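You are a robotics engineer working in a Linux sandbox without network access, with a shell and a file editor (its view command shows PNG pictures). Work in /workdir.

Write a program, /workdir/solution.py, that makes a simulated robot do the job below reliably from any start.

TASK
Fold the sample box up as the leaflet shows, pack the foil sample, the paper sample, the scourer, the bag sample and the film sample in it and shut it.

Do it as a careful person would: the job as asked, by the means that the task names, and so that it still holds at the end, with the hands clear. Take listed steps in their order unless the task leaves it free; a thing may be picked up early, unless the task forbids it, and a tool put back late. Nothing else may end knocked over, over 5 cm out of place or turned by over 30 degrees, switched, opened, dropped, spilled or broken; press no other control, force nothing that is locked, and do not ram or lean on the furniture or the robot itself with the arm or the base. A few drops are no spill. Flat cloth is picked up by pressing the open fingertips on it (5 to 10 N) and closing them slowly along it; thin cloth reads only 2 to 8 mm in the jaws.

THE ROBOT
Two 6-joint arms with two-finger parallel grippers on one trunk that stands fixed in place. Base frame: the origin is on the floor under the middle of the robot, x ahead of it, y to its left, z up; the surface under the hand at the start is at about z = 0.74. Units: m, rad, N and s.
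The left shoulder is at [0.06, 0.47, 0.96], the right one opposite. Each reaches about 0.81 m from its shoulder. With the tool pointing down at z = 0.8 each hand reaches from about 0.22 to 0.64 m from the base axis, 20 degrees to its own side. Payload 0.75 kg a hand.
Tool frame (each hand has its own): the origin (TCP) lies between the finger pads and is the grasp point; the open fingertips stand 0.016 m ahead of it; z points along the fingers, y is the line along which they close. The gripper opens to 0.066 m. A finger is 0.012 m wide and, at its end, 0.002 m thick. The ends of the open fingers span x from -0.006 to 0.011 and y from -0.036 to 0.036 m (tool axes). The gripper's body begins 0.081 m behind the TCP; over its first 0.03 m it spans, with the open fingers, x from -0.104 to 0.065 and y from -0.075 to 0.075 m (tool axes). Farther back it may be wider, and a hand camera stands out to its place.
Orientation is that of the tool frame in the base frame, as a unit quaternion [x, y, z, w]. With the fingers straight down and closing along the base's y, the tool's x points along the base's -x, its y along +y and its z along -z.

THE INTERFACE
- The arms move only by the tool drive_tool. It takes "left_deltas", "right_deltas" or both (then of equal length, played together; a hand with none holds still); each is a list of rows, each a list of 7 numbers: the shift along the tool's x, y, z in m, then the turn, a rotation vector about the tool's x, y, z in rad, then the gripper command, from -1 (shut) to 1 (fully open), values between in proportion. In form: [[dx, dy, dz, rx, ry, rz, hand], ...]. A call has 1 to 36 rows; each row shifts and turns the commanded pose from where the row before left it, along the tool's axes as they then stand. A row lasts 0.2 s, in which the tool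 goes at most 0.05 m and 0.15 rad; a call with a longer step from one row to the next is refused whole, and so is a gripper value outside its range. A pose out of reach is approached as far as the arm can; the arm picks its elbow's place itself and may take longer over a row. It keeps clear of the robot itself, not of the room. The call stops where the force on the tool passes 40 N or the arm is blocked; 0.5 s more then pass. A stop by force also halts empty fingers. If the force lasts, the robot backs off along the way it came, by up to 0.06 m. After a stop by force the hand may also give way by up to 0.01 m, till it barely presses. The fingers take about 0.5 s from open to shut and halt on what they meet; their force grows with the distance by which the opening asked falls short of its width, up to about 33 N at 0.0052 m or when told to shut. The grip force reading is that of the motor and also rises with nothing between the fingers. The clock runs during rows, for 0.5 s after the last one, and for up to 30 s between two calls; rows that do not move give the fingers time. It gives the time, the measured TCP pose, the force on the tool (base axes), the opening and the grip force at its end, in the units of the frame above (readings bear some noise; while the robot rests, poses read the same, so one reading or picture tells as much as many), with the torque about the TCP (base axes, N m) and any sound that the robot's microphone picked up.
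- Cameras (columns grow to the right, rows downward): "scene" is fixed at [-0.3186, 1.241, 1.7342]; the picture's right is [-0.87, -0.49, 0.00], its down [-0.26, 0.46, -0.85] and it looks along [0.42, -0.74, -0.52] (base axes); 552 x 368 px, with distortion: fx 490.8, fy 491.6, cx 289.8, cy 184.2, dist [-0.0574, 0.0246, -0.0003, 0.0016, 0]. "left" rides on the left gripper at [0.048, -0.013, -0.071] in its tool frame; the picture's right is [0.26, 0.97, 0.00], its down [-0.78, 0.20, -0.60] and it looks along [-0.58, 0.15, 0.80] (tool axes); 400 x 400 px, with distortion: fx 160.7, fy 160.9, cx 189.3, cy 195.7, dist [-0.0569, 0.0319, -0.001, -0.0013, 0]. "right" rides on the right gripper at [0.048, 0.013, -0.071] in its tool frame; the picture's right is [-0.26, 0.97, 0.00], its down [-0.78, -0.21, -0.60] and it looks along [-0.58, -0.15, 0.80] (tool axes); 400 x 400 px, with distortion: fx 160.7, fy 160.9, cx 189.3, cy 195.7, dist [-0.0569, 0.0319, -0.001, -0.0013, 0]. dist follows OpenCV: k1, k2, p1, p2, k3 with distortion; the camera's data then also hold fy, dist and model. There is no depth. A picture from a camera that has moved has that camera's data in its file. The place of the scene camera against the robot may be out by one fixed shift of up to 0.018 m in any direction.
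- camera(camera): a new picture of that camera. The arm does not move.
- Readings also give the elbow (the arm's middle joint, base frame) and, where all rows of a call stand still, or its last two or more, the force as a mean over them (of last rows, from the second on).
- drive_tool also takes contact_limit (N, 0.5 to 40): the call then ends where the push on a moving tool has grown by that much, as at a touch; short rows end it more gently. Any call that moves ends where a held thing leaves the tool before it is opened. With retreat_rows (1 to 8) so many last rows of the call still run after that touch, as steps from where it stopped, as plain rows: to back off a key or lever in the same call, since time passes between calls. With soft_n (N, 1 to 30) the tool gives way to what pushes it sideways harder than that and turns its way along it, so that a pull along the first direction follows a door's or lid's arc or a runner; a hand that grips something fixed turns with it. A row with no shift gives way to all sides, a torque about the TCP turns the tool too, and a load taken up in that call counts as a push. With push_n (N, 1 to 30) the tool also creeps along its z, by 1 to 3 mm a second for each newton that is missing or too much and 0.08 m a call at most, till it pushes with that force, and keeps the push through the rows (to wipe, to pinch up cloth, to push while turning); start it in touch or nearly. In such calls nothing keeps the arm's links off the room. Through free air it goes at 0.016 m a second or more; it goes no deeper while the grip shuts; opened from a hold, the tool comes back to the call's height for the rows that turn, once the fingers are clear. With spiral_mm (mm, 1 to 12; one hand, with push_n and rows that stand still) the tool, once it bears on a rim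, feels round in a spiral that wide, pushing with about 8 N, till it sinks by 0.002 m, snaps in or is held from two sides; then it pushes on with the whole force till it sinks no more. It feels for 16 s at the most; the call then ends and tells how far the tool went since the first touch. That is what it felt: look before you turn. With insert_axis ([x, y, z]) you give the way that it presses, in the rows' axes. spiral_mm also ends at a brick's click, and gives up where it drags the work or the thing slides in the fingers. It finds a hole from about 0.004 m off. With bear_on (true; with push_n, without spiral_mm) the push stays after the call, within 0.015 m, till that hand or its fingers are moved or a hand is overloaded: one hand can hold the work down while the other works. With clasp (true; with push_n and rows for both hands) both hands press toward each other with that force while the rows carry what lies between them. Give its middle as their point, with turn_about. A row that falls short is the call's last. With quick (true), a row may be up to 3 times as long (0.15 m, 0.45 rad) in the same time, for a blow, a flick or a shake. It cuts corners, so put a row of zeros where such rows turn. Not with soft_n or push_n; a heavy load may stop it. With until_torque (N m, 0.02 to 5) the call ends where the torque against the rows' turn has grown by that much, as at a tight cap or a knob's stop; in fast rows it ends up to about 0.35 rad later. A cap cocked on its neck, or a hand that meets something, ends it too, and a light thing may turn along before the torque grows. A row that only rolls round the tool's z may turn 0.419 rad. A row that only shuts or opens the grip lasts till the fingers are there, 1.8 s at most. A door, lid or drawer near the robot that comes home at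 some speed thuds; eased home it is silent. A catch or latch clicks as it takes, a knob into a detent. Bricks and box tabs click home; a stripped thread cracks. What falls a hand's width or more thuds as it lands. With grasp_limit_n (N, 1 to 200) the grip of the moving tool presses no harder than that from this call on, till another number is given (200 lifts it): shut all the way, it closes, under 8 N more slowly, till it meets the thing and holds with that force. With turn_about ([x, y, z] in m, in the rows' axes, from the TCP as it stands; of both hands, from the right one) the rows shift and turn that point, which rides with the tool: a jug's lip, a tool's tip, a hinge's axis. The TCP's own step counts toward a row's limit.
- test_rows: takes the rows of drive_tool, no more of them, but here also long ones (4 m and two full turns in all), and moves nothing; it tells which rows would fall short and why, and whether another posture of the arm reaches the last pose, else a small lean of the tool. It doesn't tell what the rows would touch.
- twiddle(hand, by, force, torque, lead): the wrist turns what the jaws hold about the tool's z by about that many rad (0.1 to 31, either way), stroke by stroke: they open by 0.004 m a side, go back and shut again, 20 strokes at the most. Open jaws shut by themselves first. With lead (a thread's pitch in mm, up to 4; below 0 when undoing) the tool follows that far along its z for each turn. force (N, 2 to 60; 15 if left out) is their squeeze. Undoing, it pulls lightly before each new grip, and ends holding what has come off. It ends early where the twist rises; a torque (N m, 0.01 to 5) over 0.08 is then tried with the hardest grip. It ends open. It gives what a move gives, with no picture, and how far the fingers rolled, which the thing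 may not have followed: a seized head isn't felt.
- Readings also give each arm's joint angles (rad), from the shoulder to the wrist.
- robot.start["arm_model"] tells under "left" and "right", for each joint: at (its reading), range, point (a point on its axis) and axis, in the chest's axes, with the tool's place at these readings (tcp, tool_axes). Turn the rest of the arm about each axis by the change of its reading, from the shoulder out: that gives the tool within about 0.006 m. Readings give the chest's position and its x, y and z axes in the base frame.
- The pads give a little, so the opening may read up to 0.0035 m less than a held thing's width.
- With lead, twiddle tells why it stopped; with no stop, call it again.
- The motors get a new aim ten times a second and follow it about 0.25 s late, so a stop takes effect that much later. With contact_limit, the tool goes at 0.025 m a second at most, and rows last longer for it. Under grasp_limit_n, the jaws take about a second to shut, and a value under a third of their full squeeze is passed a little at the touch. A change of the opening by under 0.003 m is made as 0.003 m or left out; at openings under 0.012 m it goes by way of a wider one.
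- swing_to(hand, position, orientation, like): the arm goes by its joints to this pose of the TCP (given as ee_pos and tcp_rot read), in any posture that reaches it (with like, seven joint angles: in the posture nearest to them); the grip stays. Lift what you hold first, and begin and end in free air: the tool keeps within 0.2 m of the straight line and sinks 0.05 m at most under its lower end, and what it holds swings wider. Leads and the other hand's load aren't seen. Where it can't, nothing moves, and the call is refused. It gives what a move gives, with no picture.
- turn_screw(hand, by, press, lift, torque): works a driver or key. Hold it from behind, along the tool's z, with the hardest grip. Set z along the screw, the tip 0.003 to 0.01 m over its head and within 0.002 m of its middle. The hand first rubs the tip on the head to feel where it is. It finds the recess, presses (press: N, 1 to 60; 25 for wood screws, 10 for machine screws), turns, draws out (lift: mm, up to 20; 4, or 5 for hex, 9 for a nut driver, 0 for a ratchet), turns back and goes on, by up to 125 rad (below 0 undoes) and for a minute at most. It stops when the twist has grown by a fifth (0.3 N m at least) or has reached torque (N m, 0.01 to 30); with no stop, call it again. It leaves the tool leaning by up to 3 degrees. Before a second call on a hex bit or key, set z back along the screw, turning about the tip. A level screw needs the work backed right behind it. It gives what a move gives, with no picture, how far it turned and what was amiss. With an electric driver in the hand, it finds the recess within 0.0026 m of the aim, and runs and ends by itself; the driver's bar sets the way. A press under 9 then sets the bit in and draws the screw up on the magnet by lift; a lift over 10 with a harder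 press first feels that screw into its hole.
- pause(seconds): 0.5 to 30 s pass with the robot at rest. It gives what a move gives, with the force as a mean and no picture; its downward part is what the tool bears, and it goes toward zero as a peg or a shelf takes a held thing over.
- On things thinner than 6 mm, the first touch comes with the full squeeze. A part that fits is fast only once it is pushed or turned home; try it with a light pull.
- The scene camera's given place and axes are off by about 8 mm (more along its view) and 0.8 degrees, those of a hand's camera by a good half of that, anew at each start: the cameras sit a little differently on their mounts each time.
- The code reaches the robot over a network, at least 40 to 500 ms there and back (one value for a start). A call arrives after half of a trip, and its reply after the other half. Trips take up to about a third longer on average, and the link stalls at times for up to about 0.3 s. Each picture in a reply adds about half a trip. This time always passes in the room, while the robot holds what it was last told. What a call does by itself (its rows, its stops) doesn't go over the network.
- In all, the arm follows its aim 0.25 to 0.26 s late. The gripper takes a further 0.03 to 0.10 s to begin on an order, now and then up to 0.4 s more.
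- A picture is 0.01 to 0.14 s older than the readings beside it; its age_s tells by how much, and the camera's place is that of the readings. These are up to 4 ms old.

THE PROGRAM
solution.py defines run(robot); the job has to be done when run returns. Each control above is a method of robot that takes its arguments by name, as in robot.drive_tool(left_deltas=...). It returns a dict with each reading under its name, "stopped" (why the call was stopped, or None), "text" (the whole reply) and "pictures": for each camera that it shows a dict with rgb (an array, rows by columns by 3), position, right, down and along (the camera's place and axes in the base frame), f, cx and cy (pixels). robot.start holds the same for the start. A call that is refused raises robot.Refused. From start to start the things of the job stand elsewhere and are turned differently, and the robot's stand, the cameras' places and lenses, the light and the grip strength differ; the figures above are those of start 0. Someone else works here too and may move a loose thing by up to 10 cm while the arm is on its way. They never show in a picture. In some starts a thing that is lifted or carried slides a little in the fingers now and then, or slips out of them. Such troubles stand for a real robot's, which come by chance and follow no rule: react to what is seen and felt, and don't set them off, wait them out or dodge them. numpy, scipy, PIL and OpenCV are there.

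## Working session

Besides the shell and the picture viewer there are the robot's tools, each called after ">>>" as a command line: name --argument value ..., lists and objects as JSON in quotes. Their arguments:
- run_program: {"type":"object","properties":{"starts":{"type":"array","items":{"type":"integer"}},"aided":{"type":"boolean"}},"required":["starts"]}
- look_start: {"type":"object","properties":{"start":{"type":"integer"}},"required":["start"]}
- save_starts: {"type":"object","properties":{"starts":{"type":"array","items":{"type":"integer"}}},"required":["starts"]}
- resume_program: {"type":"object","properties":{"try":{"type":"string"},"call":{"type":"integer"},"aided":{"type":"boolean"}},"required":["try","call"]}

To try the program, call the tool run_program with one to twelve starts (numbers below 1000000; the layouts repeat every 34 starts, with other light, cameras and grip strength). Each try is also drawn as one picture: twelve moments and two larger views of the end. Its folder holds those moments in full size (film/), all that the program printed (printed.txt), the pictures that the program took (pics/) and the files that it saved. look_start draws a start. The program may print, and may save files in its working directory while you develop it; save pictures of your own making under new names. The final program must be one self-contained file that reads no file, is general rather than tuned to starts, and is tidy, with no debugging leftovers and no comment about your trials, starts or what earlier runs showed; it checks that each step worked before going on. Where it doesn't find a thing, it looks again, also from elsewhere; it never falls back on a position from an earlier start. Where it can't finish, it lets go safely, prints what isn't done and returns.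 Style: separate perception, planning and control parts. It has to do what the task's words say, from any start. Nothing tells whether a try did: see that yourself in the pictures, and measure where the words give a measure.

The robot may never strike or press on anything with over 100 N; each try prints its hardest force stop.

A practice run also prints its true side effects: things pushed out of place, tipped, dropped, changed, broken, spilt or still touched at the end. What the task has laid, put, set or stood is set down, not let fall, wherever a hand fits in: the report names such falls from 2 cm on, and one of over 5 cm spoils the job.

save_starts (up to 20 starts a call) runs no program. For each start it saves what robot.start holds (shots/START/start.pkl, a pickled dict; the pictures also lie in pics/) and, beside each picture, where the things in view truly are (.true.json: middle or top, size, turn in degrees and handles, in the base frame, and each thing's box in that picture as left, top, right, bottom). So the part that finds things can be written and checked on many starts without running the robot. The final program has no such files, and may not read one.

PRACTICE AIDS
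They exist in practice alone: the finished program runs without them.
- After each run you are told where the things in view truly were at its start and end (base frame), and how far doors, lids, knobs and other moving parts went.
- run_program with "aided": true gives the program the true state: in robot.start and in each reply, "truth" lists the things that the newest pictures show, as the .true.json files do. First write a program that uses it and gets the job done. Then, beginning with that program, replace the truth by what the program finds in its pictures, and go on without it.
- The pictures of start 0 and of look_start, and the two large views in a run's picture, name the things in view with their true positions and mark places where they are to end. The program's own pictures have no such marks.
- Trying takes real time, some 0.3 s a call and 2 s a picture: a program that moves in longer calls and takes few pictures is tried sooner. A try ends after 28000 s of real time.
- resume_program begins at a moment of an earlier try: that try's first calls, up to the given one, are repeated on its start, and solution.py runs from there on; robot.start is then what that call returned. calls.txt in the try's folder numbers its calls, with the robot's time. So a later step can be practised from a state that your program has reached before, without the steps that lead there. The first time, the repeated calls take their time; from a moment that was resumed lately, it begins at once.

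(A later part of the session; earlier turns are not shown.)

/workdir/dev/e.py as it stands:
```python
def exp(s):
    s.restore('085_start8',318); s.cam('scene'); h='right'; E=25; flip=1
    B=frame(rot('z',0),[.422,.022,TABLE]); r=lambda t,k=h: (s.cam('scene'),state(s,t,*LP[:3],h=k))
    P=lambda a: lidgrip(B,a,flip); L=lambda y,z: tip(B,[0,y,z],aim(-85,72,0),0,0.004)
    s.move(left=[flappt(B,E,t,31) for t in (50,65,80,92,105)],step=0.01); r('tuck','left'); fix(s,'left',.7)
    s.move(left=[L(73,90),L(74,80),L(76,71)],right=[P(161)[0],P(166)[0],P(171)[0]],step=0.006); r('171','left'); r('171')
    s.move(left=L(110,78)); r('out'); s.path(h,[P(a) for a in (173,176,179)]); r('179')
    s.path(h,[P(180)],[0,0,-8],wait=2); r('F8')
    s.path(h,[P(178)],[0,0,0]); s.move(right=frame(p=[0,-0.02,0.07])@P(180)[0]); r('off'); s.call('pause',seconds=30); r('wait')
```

View /workdir/tmp/a.png

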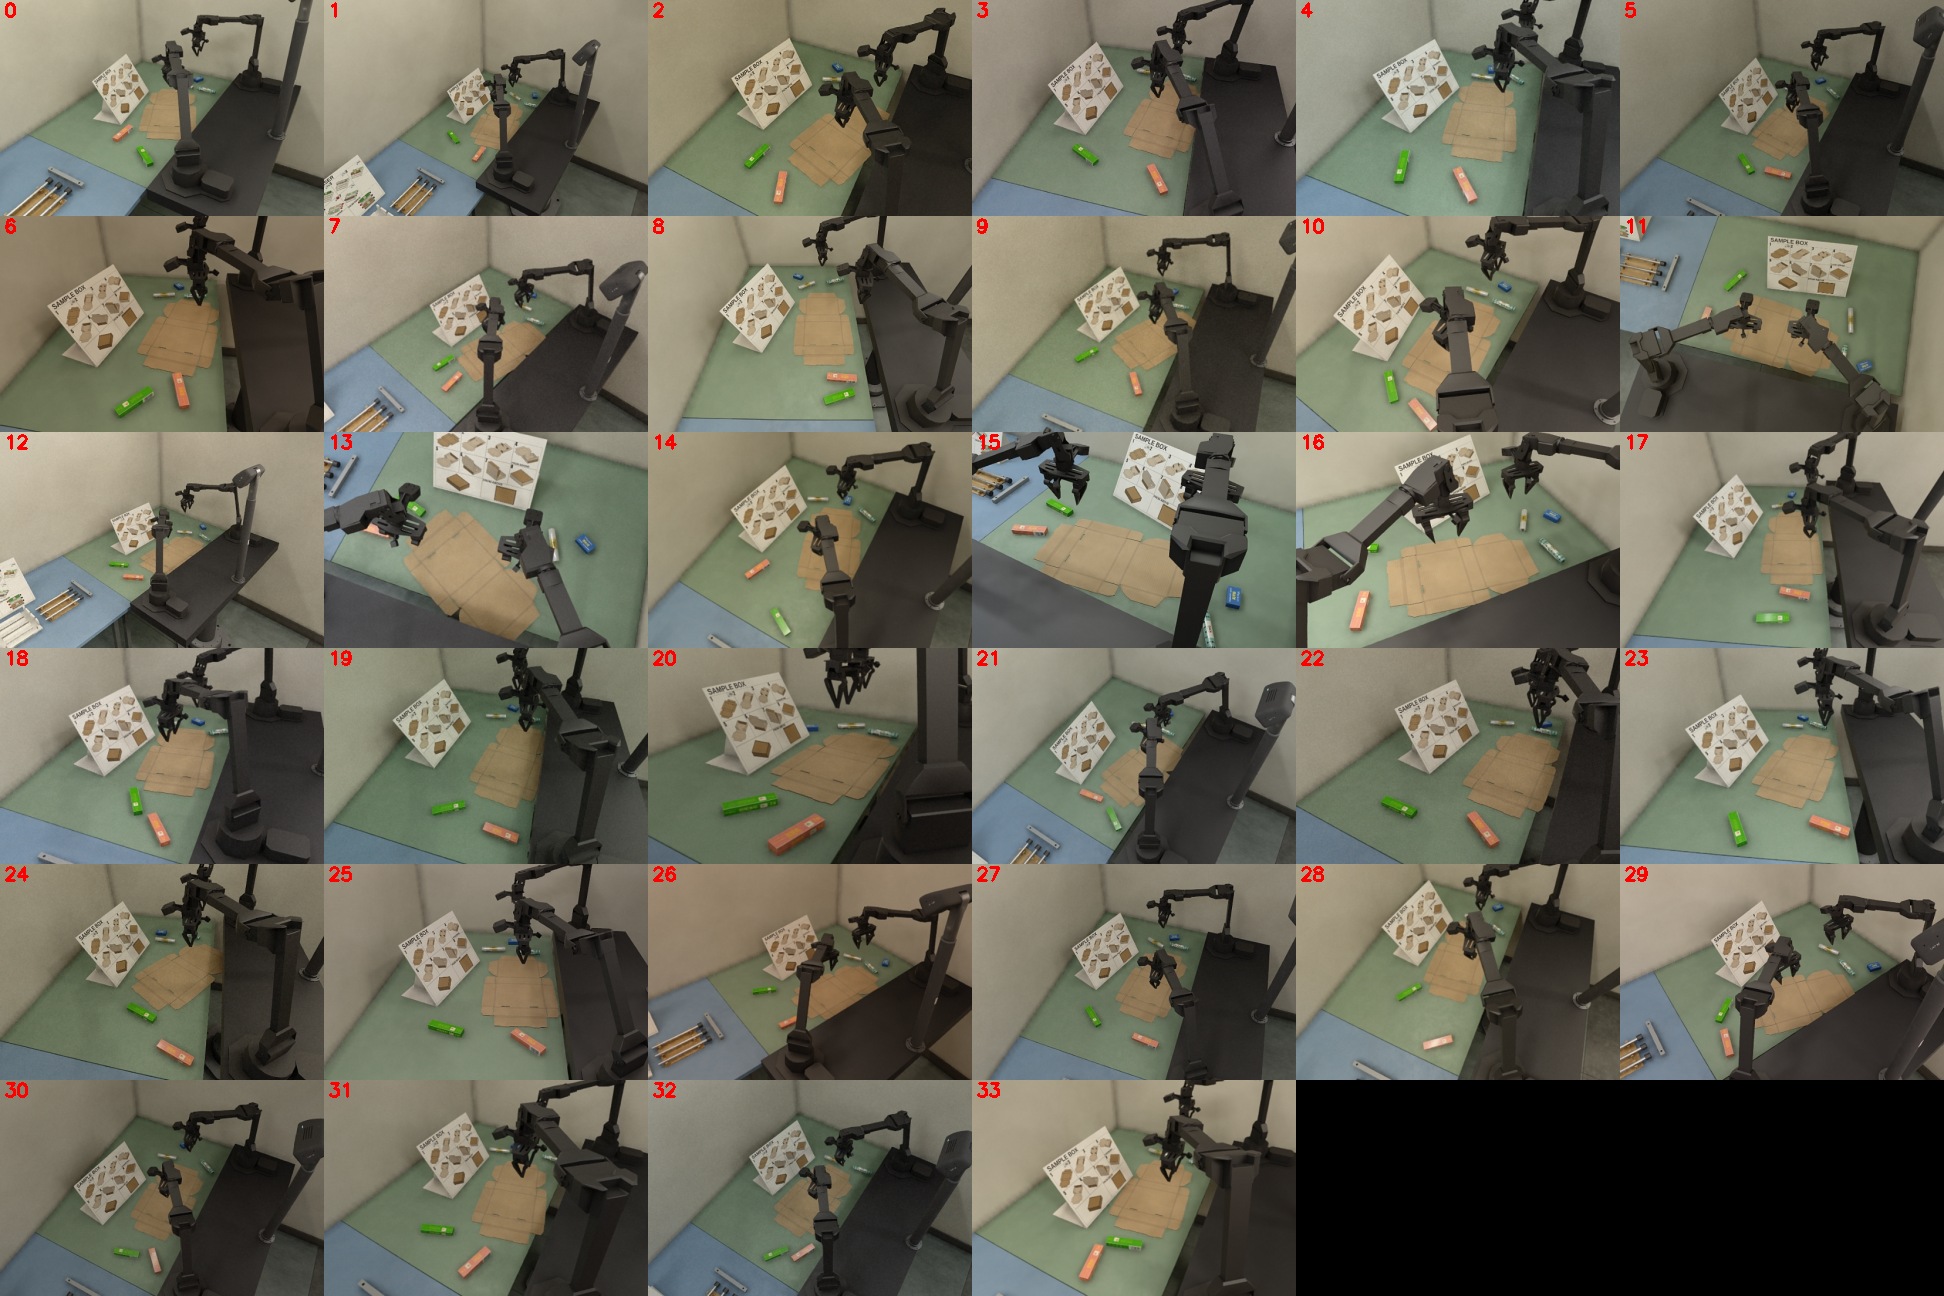

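```bash
cd /workdir; ls; cat dev/base.py; cat mk.sh; cat rep.sh
```

```text
dev
mk.sh
pics
rep.sh
runs
shots
solution.py
start0
tmp
import numpy as np, cv2, pickle, time
from scipy.spatial.transform import Rotation as Rot
from scipy.ndimage import map_coordinates
np.set_printoptions(precision=3,suppress=True,linewidth=200)
TABLE=0.74
def rot(axis,deg):
    a=np.radians(deg); c,s=np.cos(a),np.sin(a)
    if axis=='x': return np.array([[1,0,0],[0,c,-s],[0,s,c]])
    if axis=='y': return np.array([[c,0,s],[0,1,0],[-s,0,c]])
    return np.array([[c,-s,0],[s,c,0],[0,0,1.]])
def expm(w): return cv2.Rodrigues(np.asarray(w,float))[0]
def logm(R): return Rot.from_matrix(R).as_rotvec()
def frame(R=None,p=(0,0,0)):
    T=np.eye(4); T[:3,3]=p
    if R is not None: T[:3,:3]=R
    return T
def inv(T): return frame(T[:3,:3].T,-T[:3,:3].T@T[:3,3])
def apply(T,P): return np.asarray(P)@T[:3,:3].T+T[:3,3]
DOWN=np.diag([-1.,1,-1])
SIGN={'left':-1,'right':1}
SHOULDER={'left':np.array([0.06,0.47,0.96]),'right':np.array([0.06,-0.47,0.96])}
UPPER=np.array([0.05955,0,0.3]); FORE=0.3; HAND=0.1998
LIM=np.array([[-3.054,3.054],[-1.815,1.2217],[0.035,3.106],[-3.054,3.054],[-1.8326,2.199],[-3.054,3.054]])
def _ry(a): c,s=np.cos(a),np.sin(a); return np.array([[c,0,s],[0,1,0],[-s,0,c]])
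def _rz(a): c,s=np.cos(a),np.sin(a); return np.array([[c,-s,0],[s,c,0],[0,0,1.]])
def chain(h,q):
    s=SIGN[h]; R1=_rz(s*q[0]); p0=SHOULDER[h]
    p1=p0+R1@_ry(q[1])@UPPER; R3=R1@_ry(q[1]+q[2]); p2=p1+FORE*R3[:,2]
    R4=R3@_rz(s*q[3]); R=R4@_ry(q[4])@_rz(s*q[5])
    axes=np.array([s*R1[:,2],R1[:,1],R1[:,1],s*R3[:,2],R4[:,1],s*R[:,2]])
    return frame(R,p2+HAND*R[:,2]),np.array([p0,p0,p1,p2,p2,p2]),axes
def fk(h,q): return chain(h,q)[0]
def jac(h,q):
    T,P,A=chain(h,q); return np.vstack([np.cross(A,T[:3,3]-P).T,A.T])
def ik(h,T,near=None):
    s=SIGN[h]; w=T[:3,3]-HAND*T[:3,2]-SHOULDER[h]; d=np.linalg.norm(w); u=np.linalg.norm(UPPER)
    if d>u+FORE-1e-4: return None
    az=np.arctan2(w[1],w[0]); off=np.arctan2(UPPER[0],UPPER[2])
    bend=np.arccos(np.clip((d*d-u*u-FORE**2)/(2*u*FORE),-1,1))
    a1=np.arctan2(np.hypot(w[0],w[1]),w[2])-np.arctan2(FORE*np.sin(bend),u+FORE*np.cos(bend))
    M=(_rz(az)@_ry(a1+bend)).T@T[:3,:3]
    sols=[]
    for k in (1,-1):
        q=np.array([s*az,a1-off,bend+off,s*np.arctan2(k*M[1,2],k*M[0,2]),k*np.arccos(np.clip(M[2,2],-1,1)),s*np.arctan2(k*M[2,1],-k*M[2,0])])
        sols.append(q)
    if near is None: return sols[0]
    return min(sols,key=lambda q:np.abs(q-near).max())
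def margin(q): return -1 if q is None else min((q-LIM[:,0]).min(),(LIM[:,1]-q).min())
def pose(r,h): return frame(Rot.from_quat(r[h+'_tcp_rot']).as_matrix(),r[h+'_ee_pos'])
def joints(r,h): return np.delete(np.array(r[h+'_joint angles']),2)
def rows_to(T0,T1,g,n):
    R=T0[:3,:3]; w=logm(R.T@T1[:3,:3])/n; d=(T1[:3,3]-T0[:3,3])/n; out=[]
    for i in range(n):
        out.append([float(v) for v in np.r_[R.T@d,w,g]]); R=R@expm(w)
    return out
def nrows(T0,T1,step=0.04,turn=0.13):
    return int(max(1,np.ceil(np.linalg.norm(T1[:3,3]-T0[:3,3])/step),np.ceil(np.linalg.norm(logm(T0[:3,:3].T@T1[:3,:3]))/turn)))
def cam_frame(c):
    R=np.array([c['right'],c['down'],c['along']],float).T; U,_,V=np.linalg.svd(R); return frame(U@V,c['position'])
def project(c,q):
    z=np.maximum(q[...,2],1e-3); x=np.clip(q[...,0]/z,-2,2);y=np.clip(q[...,1]/z,-2,2)
    k1,k2,p1,p2,k3=c['dist']; r2=x*x+y*y; s=1+k1*r2+k2*r2*r2+k3*r2**3
    return np.stack([c['f']*(x*s+2*p1*x*y+p2*(r2+2*x*x))+c['cx'],c['fy']*(y*s+p1*(r2+2*y*y)+2*p2*x*y)+c['cy']],-1)
cat dev/base.py dev/h1.py dev/h2.py dev/e.py > solution.py
d=$(ls -d /workdir/runs/* | tail -1); cat $d/out.txt; python3 /workdir/dev/mont.py $(basename $d) ${1:-4} ${2:-1} $3 $4 $5 $6 $7 $8 $9
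```

```bash
cd /workdir; cat dev/h1.py
```

```text
CAL8={'left':np.r_[np.radians([0.8,-0.1,0,-3.5,1.6,-4.9,.1,0,0]),.0055,-.0031,-.003,np.radians([.4,-.1,-.2]),.0047,-.0059,-.0014],
 'right':np.r_[np.radians([1.2,0,-.6,-4,-2.3,-3.4,.7,0,0]),.0027,-.0001,.0023,np.radians([-.4,.3,.1]),-.0104,.0017,-.0002]}
def mount(h):
    s=-SIGN[h]; return cam_frame(dict(right=[.2563*s,.9666,0],down=[-.7763,.2052*s,-.596],along=[-.576,.1528*s,.803],position=[.0477,-.0126*s,-.0712]))
def aim(az,lean,spin=0,side=0):
    """fingers point toward azimuth az, leaning lean deg from straight down; spin about the fingers"""
    return rot('z',az)@rot('x',side)@rot('y',-lean)@DOWN@rot('z',spin)
KP=np.array([200,245,245,60,85,15.])
def grav(h,q):
    T,P,A=chain(h,q)
    pts=[(0.5*(P[1]+P[2]),0.8,1),(0.5*(P[2]+P[3]),0.9,2),(P[3]+0.07*T[:3,2],0.8,4)]
    return np.array([sum(np.cross(p-P[j],[0,0,-9.8*m])@A[j] for p,m,k in pts if k>=j or k==4) for j in range(6)])
def lead(h,q,z,F=np.zeros(3)):
    G=grav(h,q); tau=jac(h,q)[:3].T@F
    bias=np.array([0,-5.5-2.4*G[1],-4.7,-20*G[3],-1.2-12*G[4],0]); fr=np.array([2.8,7.5+1.6*abs(G[1]-tau[1]),7.5,2.8,4.4,2.8])
    if F.any(): fr*=0.6
    return (bias+z*fr)/1000+tau/KP
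def interp(T0,T1,t): return frame(T0[:3,:3]@expm(t*logm(T0[:3,:3].T@T1[:3,:3])),T0[:3,3]*(1-t)+T1[:3,3]*t)
class H:
    def __init__(s,robot,cal=CAL8):
        s.robot=robot; s.r=robot.start; s.cal=cal; s.cmd={h:pose(s.r,h) for h in SIGN}; s.g={h:1 if s.r[h+'_finger_gap']>0.06 else -1 for h in SIGN}; s.log=[]; s.T={}; s.note(s.r); s.out=open('out.txt','w'); s.goal={h:s.true(h) for h in SIGN}
        s.z={h:np.zeros(6) for h in SIGN}; s.qd={h:s.q(h) for h in SIGN}; s.F={h:np.zeros(3) for h in SIGN}; s.trim={h:np.zeros(6) for h in SIGN}; s.n0=0
    def restore(s,run,n):
        L=pickle.load(open('/workdir/runs/%s/log.pkl'%run,'rb')); e=[e for e in L if e[4]==n][0]
        s.cmd,s.g,s.goal,s.z,s.qd,s.F,s.trim,T=e[3]; s.T={**T,**s.T}; s.n0=n; s.r=[x for x in L if x[4]<=n and 'time' in x[2]][-1][2]
    def p(s,*a): print(*a,file=s.out,flush=True)
    def note(s,r):
        for t in r.get('truth',[]): s.T[t['name'].replace('sample box ','')]=t
        s.fresh=[t['name'].replace('sample box ','') for t in r.get('truth',[])]
    def base(s,h):
        x=s.cal[h]; S=frame(p=SHOULDER[h]); return S@frame(expm(x[12:15]),x[15:18])@inv(S)
    def q(s,h): return joints(s.r,h)
    def true(s,h): return s.base(h)@fk(h,s.q(h)+s.cal[h][:6])
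    def motor(s,h,T,near):
        q=ik(h,inv(s.base(h))@T,near)
        if q is None or margin(q-s.cal[h][:6])<0.01: raise Exception('unreachable %s %s %s'%(h,T[:3,3],q))
        return q-s.cal[h][:6]
    def call(s,name,**k):
        import copy
        r=getattr(s.robot,name)(**k); s.note(r)
        if 'time' in r: s.r=r
        s.log.append((name,k,r,copy.deepcopy((s.cmd,s.g,s.goal,s.z,s.qd,s.F,s.trim,s.T)),s.n0+len(s.log)+1)); return r
    def cam(s,*hs):
        for h in hs: s.call('camera',camera=h)
    def swing(s,h,T,like=None):
        q=s.motor(h,T,like); C=fk(h,q); s.z[h]=np.sign(q-s.q(h)); s.cmd[h]=C; s.goal[h]=T; s.qd[h]=q; s.F[h]=np.zeros(3); s.trim[h]=np.zeros(6)
        r=s.call('swing_to',hand=h,position=C[:3,3].tolist(),orientation=Rot.from_matrix(C[:3,:3]).as_quat().tolist(),like=np.insert(q,2,0).tolist())
        if r['stopped']: raise Exception(r['stopped'])
    def move(s,left=None,right=None,gl=None,gr=None,fl=None,fr=None,step=0.028,turn=0.1,wait=0,**kw):
        W={h:(w if isinstance(w,list) else [w]) for h,w in (('left',left),('right',right)) if w is not None}
        for h,g,f in (('left',gl,fl),('right',gr,fr)):
            if g is not None: s.g[h]=g
            if f is not None: s.F[h]=np.array(f,float)
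            if (g is not None or f is not None) and h not in W: W[h]=[s.goal[h]]
        path={h:[] for h in W}
        for i in range(max(len(w) for w in W.values())):
            C={h:W[h][min(i,len(W[h])-1)] for h in W}; n=max(nrows(s.goal[h],C[h],step,turn) for h in W)
            for h in W: path[h]+=[interp(s.goal[h],C[h],(k+1)/n) for k in range(n)]; s.goal[h]=C[h]
        cs={h:[] for h in W}
        for h in W:
            for k,T in enumerate(path[h]):
                q=s.motor(h,T,s.qd[h]); s.z[h]=np.clip(s.z[h]+(q-s.qd[h])/0.0015,-1,1)
                for qq in ([s.qd[h],q] if k==0 else [q]):
                    cs[h].append(fk(h,qq+lead(h,qq,s.z[h],s.F[h])+s.trim[h]))
                s.qd[h]=q
        return s.drive({h:[(C,s.g[h]) for C in cs[h]+cs[h][-1:]*wait] for h in W},**kw)
    def drive(s,items,**kw):
        import re
        k=0; N=len(items[list(items)[0]])
        while k<N:
            rows={h:[] for h in items}; ends=[]
            while k<N:
                n=max(nrows(s.cmd[h],items[h][k][0],0.048,0.145) for h in items)
                if ends and ends[-1][0]+n>36: break
                for h in items: rows[h]+=rows_to(s.cmd[h],*items[h][k],n); s.cmd[h]=items[h][k][0]
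                ends.append((len(rows[h]),k)); k+=1
            r=s.call('drive_tool',**{h+'_deltas':rows[h] for h in items},**kw)
            if r['stopped'] or 'out of reach' in r['text']:
                s.p('STOP',(r['stopped'] or '')[:60],[l[-90:] for l in r['text'].split('\n') if 'reach' in l])
                for h in items: s.cmd[h]=pose(r,h)
                if 'held thing' in (r['stopped'] or ''):
                    row=int(re.search(r'row (\d+)',r['stopped']).group(1)); k=[j for e,j in ends if e>=row][0]; continue
                for h in items: s.qd[h]=s.q(h); s.goal[h]=s.true(h)
                if 'force' in (r['stopped'] or ''): raise Exception('force')
                break
        return r
    def settle(s,*hs,tol=0.0012,n=3):
        for i in range(n):
            bad=[h for h in hs if np.linalg.norm((s.true(h)-s.goal[h])[:3,3])>tol]
            if not bad: break
            for h in bad: s.trim[h]+=0.8*(s.qd[h]-s.q(h)); s.qd[h]=s.q(h)
            s.move(**{h:s.goal[h] for h in bad})
    def box(s):
        b=s.T['sample box']; return frame(rot('z',(b['yaw']+360)%360-180),[*b['centre'][:2],TABLE])
    def show(s,tag,B,hands=SIGN,parts=(),y=0):
        t=''; f=lambda v,d=0:'('+' '.join('%.*f'%(d,x) for x in v)+')'
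        for h in hands:
            T=s.true(h); t+=' %s tip%s err%s F%s g%.0f'%(h[0],f(apply(inv(B)@T,[0.0,y,0.016])*1000),f(B[:3,:3].T@(T-s.goal[h])[:3,3]*1000),f(B[:3,:3].T@s.r[h+'_ft_force']),s.r[h+'_finger_gap']*1000)
        b=s.T['sample box']; ab=lambda n:''.join(w[0] for w in n.split())+('d' if n=='lid' else '')
        s.p('#%d %s t%.0f'%(s.n0+len(s.log),tag,s.r['time']),t,'box',f(apply(inv(B),b['centre'])*1000),b['yaw'],b['tilt'],' '.join('%s=%.0f%s'%(ab(n),s.T[n]['now'],'' if n in s.fresh else '?') for n in parts if n in s.T),*[l for l in s.r['text'].split('\n') if 'sound' in l or 'heard' in l])
def run(robot):
    s=H(robot)
    try: exp(s)
    except Exception as e:
        if type(robot).__name__=='Mock': raise
        s.p('EXC',e); s.cam('scene','left','right')
    finally: pickle.dump(s.log,open('log.pkl','wb'))
def tip(B,p,R,y=0,x=0.0):
    R=B[:3,:3]@R; return frame(R,apply(B,np.array(p)/1000)-R@[x,y,0.016])
def straddle(B,out,p,phi,beta,gap,flip,ref='in'):
    """p=(outward,along,z) mm of the inner ('in') or outer finger's lowest tip corner; phi raises the outer finger; beta leans about the closing axis"""
    L=B@frame(rot('z',out)); y=np.array([flip,0,0.]); z=np.array([0,0,-1.]); R0=np.array([np.cross(y,z),y,z]).T
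    R=rot('y',-phi)@rot('x',beta)@R0
    xc=0.0085 if R[2,0]<-0.02 else (-0.0005 if R[2,0]>0.02 else 0.004)
    return tip(L,p,R,(-1 if ref=='in' else 1)*flip*(gap+1)/2000,xc)
def G(gap): return float(np.clip(gap/33-1,-1,1))

def path(s,h,items,F=None,wait=0,**kw):
    """items: (pose,gap mm) one per row"""
    if F is not None: s.F[h]=np.array(F,float)
    out=[]
    for k,(T,gap) in enumerate(items):
        q=s.motor(h,T,s.qd[h]); s.z[h]=np.clip(s.z[h]+(q-s.qd[h])/0.0015,-1,1)
        C=fk(h,q+lead(h,q,s.z[h],s.F[h])+s.trim[h]); s.qd[h]=q; s.goal[h]=T; s.g[h]=G(gap); out.append((C,s.g[h]))
    return s.drive({h:out+out[-1:]*wait},**kw)
H.path=path

def land(s,h,P,zs,gap=66):
    for i,z in enumerate(zs):
        s.move(**{h:P(z)},step=0.025 if i==0 else 0.006)
        if i<len(zs)-1: s.trim[h]+=0.8*(s.qd[h]-s.q(h)); s.qd[h]=s.q(h)
def hold(s,h,p,az,lean,spin=0,F=14,swing=False,gap=60):
    B=s.box(); R=aim(az,lean,spin); P=lambda z: tip(B,[p[0],p[1],z],R,0,0.0085 if R[2,0]<0 else -0.0005)
    s.g[h]=G(gap)
    if swing: s.swing(h,P(110))
    else: s.move(**{h:P(110)})
    s.move(**{h:P(3)},step=0.025); s.path(h,[(P(3),gap)],[0,0,-F]); return P
def unhold(s,h,z=0.09):
    T=s.true(h); s.path(h,[(s.goal[h],(s.g[h]+1)*33)],[0,0,0]); s.move(**{h:frame(p=[0,0,z])@s.goal[h]})
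def rep(s,B,t,h,*parts):
    b=s.T['sample box']; s.p('#%d'%(s.n0+len(s.log)),t,'F',np.round(s.r[h+'_ft_force']),'g%.1f/%.0f'%(s.r[h+'_finger_gap']*1000,s.r[h+'_grasp_force']),[s.T[p]['now'] if p in s.fresh else None for p in parts],np.round(apply(inv(B),b['centre'])*1000),b['yaw'],b['tilt'],*[l for l in s.r['text'].split('\n') if 'sound' in l or 'heard' in l])
def spheres(T,gap,h=None,q=None):
    L=[]
    for k in (1,-1):
        y=gap/2
        L+=[(4,k*(y+2),11,5.5),(4,k*(y+4),0,8),(3,k*(y+7),-14,12),(3,k*(y+10),-30,17)]+[(x,k*(y+12),z,17) for x in (-10,14) for z in (-48,-66)]
    L+=[(x,y,-88,16) for x in (-12,12) for y in np.linspace(-62,62,7)]
    L+=[(55,0,-82,24),(33,0,-90,20),(-70,0,-108,28),(-95,0,-120,30),(-45,0,-100,22),(-12,0,-125,36),(-12,0,-160,36),(0,0,-200,40)]
    L=np.array(L)/1000; P=apply(T,L[:,:3]); r=L[:,3]
    if q is not None:
        J=chain(h,q)[1]; P=np.vstack([P]+[J[3]+(J[2]-J[3])*t for t in np.linspace(.1,1,8)]); r=np.r_[r,[0.036]*8]
    return P,r
def apart(s):
    (P,r),(Q,t)=[spheres(s.true(h),s.r[h+'_finger_gap']*1000,h,s.q(h)) for h in SIGN]
    return (np.linalg.norm(P[:,None]-Q,axis=2)-r[:,None]-t).min()*1000
def rep(s,B,t,h,*parts):
    b=s.T['sample box']; s.p('#%d'%(s.n0+len(s.log)),t,'F',np.round(s.r[h+'_ft_force']),'g%.1f/%.0f'%(s.r[h+'_finger_gap']*1000,s.r[h+'_grasp_force']),[s.T[p]['now'] if p in s.fresh else None for p in parts],np.round(apply(inv(B),b['centre'])*1000),b['yaw'],b['tilt'],'ap%.0f'%apart(s),'tip',np.round(apply(inv(B)@s.true(h),[0.004,0,.016])*1000),*[l for l in s.r['text'].split('\n') if 'sound' in l or 'heard' in l])
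PARK={'left':frame(aim(-30,10,0),[0.36,0.33,0.98]),'right':frame(aim(30,10,0),[0.36,-0.33,0.98])}
def park(s,h): s.swing(h,PARK[h])
def state(s,t,*parts,h=None):
    b=s.T['sample box']; ab=lambda n:''.join(w[0] for w in n.split())+('d' if n=='lid' else '')
    x=''
    if h: x=' %s(%.0f %.0f %.0f) g%.0f F(%.0f %.0f %.0f) ap%.0f'%(h[0],*apply(inv(s.box())@s.true(h),[.004,0,.016])*1000,s.r[h+'_finger_gap']*1000,*s.r[h+'_ft_force'],apart(s))
    s.p('#%d %s t%.0f'%(s.n0+len(s.log),t,s.r['time']),'[%.0f %.0f %.0f %.0f/%.0f]'%(b['centre'][0]*1000,b['centre'][1]*1000,b['centre'][2]*1000-740,b['yaw']%360-180,b['tilt']),' '.join('%s=%.0f%s'%(ab(n),s.T[n]['now'],'' if n in s.fresh else '?') for n in parts if n in s.T)+x,*[l for l in s.r['text'].split('\n') if 'sound' in l or 'heard' in l])
def drag(s,x,y,yaw,pl=(0,60),pr=(0,-210),F=10):
    B=s.box(); G_=frame(rot('z',yaw),[x,y,TABLE]); p={'left':pl,'right':pr}
    P=lambda h,B,z: tip(B,[*p[h],z],DOWN,0,.004)
    for h in SIGN: s.g[h]=1; s.swing(h,P(h,B,90))
    s.move(left=P('left',B,3),right=P('right',B,3)); s.move(fl=[0,0,-F],fr=[0,0,-F])
    off={h:(s.true(h)-P(h,B,3))[:3,3]*[1,1,0] for h in SIGN}; W={h:frame(p=off[h])@P(h,G_,3) for h in SIGN}
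    s.move(**W,step=0.012,turn=0.04); state(s,'drag')
    if type(s.robot).__name__=='Mock': s.T['sample box'].update(centre=[x,y,.741],yaw=yaw-180)
    for i in range(2):
        e={h:(W[h]-s.true(h))[:3,3]*[1,1,0] for h in SIGN}
        if max(np.linalg.norm(v) for v in e.values())<0.004: break
        s.move(**{h:frame(p=np.clip(e[h],-.01,.01))@s.goal[h] for h in SIGN},step=0.008); state(s,'drag')
    for h in SIGN: s.goal[h]=s.true(h); s.qd[h]=s.q(h)
    s.move(fl=[0,0,0],fr=[0,0,0]); s.move(**{h:frame(p=[0,0,.09])@s.goal[h] for h in SIGN}); state(s,'drag')
def lift(s,h,out,hinge,w,along,flip,parts,lim=8,press=20,clear=3,top=39,swing=True,phi0=-2.8,bias=0,floor=0.01):
    B=s.box(); a=67-clear-w; s.trim[h]*=0; o=(B@frame(rot('z',out)))[:3,0]
    def P(z,phi,gap=64): return straddle(B,out,[hinge-a,along,z],phi,0,gap,flip)
    s.g[h]=1
    if swing: s.swing(h,P(110,phi0,66))
    land(s,h,lambda z:P(z,phi0,66),(22,11,3))
    s.path(h,[(P(3,phi0,66),66)],[0,0,-press])
    s.path(h,[(P(3,phi0),0)],wait=4,grasp_limit_n=lim*.65); log=['%.1f'%(s.r[h+'_finger_gap']*1000)]
    g=floor or w
    for ps in ((-1,1,3,5,7.5,10,12.5,15),np.arange(18,30.1,3),np.arange(33,top+.1,3)):
        if not len(ps): continue
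        s.path(h,[(P(3+2*np.sin(np.radians(max(p,0))),p),g) for p in ps],np.array([0,0,-press*(1 if ps[0]<10 else .9 if ps[0]<25 else .8)])-bias*o,grasp_limit_n=lim)
        log.append('%g: g%.1f/%.0f %s F%.0f'%(ps[-1],s.r[h+'_finger_gap']*1000,s.r[h+'_grasp_force'],'/'.join('%.0f'%s.T[n]['now'] for n in parts),np.linalg.norm(s.r[h+'_ft_force'])))
    s.path(h,[(P(6,top),g),(P(11,top),66),(P(16,top),66),(P(26,top),66)],[0,0,0]); s.move(**{h:P(80,0)}); state(s,' | '.join(log),*parts)
def fix(s,h,gain=0.8):
    s.trim[h]+=gain*(s.qd[h]-s.q(h)); s.qd[h]=s.q(h)
def sweep(s,h,out,hinge,w,along,beta,flip,parts,phi=-5,pre=5,end=(-36,17),swing=False):
    B=s.box(); th=np.radians(s.T[parts[0]]['now']); s.trim[h]*=0; s.g[h]=1; k=w/55.4
    def Q(u,z,phi=phi): return straddle(B,out,[hinge+u,along,z],phi,beta,66,flip,'out')
    r=lambda t: state(s,t,*parts,h=h)
    z0=max(w*np.sin(th)-13,3+66*np.sin(np.radians(max(phi,0))))
    if swing: s.swing(h,Q(w+8,80))
    else: s.move(**{h:Q(w+8,70)})
    land(s,h,lambda z:Q(w+8,z),(30,z0))
    s.move(**{h:[Q(w*np.cos(th)-pre,z0)]+[Q(w*np.cos(t)-pre,max(z0,min(w*np.sin(t)-13,30*k))) for t in np.radians([25,35,45,60]) if t>th]},step=0.008); r('60')
    fix(s,h,0.6); s.move(**{h:[Q(0,32*k),Q(-20*k,37*k),Q(-31*k,29*k)]},step=0.015); r('140')
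    for i in range(3): fix(s,h); s.move(**{h:Q(end[0]*k,end[1]*k)},step=0.01); r('end')
    s.trim[h]*=0; s.move(**{h:[Q(-22*k,42*k),Q(8,44*k),Q(14,85)]},step=0.025); r('off')
def ear(s,h,sx,sy,flip,part,side,beta=22,z=10,swing=False):
    """sx: +1 far, sy: +1 front"""
    B=s.box(); out=0 if sx>0 else 180; s.trim[h]*=0; s.g[h]=1
    def A(u,v,z=z,gap=66,ref='in'): return straddle(B,out,[107.5+u,sx*sy*(85.6+v),z],0,-beta*sx*sy,gap,flip,ref),gap
    O=lambda u,v,z=z,gap=44: A(u,v,z,gap,'out')
    r=lambda t: state(s,t,part,side,h=h)
    s.g[h]=G(44)
    if swing: s.swing(h,O(24,46,95)[0])
    else: s.move(**{h:O(24,46,95)[0]})
    land(s,h,lambda z:O(24,46,z)[0],(50,z)); r('down')
    s.path(h,[O(*p) for p in ((12,46),(0,46),(-12,44),(-23,38),(-33,28),(-40,16),(-42,4))]); r('90')
    fix(s,h,.6); s.path(h,[O(*p) for p in ((-42,-4),(-41,-10))]); r('110')
    s.trim[h]*=0; s.path(h,[O(*p) for p in ((-42,10),(-42,30),(-42,55),(-20,58),(0,58),(14,58))]); r('back')
    s.path(h,[A(*p,z,56) for p in ((-33,42),(-34,28),(-38,15),(-40,2))]); r('90')
    fix(s,h,.6); s.path(h,[A(*p) for p in ((-39,-9),(-36,-19),(-34,-27))]); r('130')
    fix(s,h,.6); s.path(h,[A(u,v,z,g) for u,v,g in ((-30,-32,56),(-27,-34,44),(-24,-35,32),(-20,-35,22))],wait=4,grasp_limit_n=12); r('crimp'); s.cam('scene')
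    s.trim[h]*=0; s.path(h,[A(u,v,zz,g) for u,v,zz,g in ((-28,-32,z,50),(-38,-20,z,66),(-44,0,z,66),(-42,18,z,66),(-42,24,45,66),(-42,24,75,66),(-42,24,100,66))]); r('off')
```

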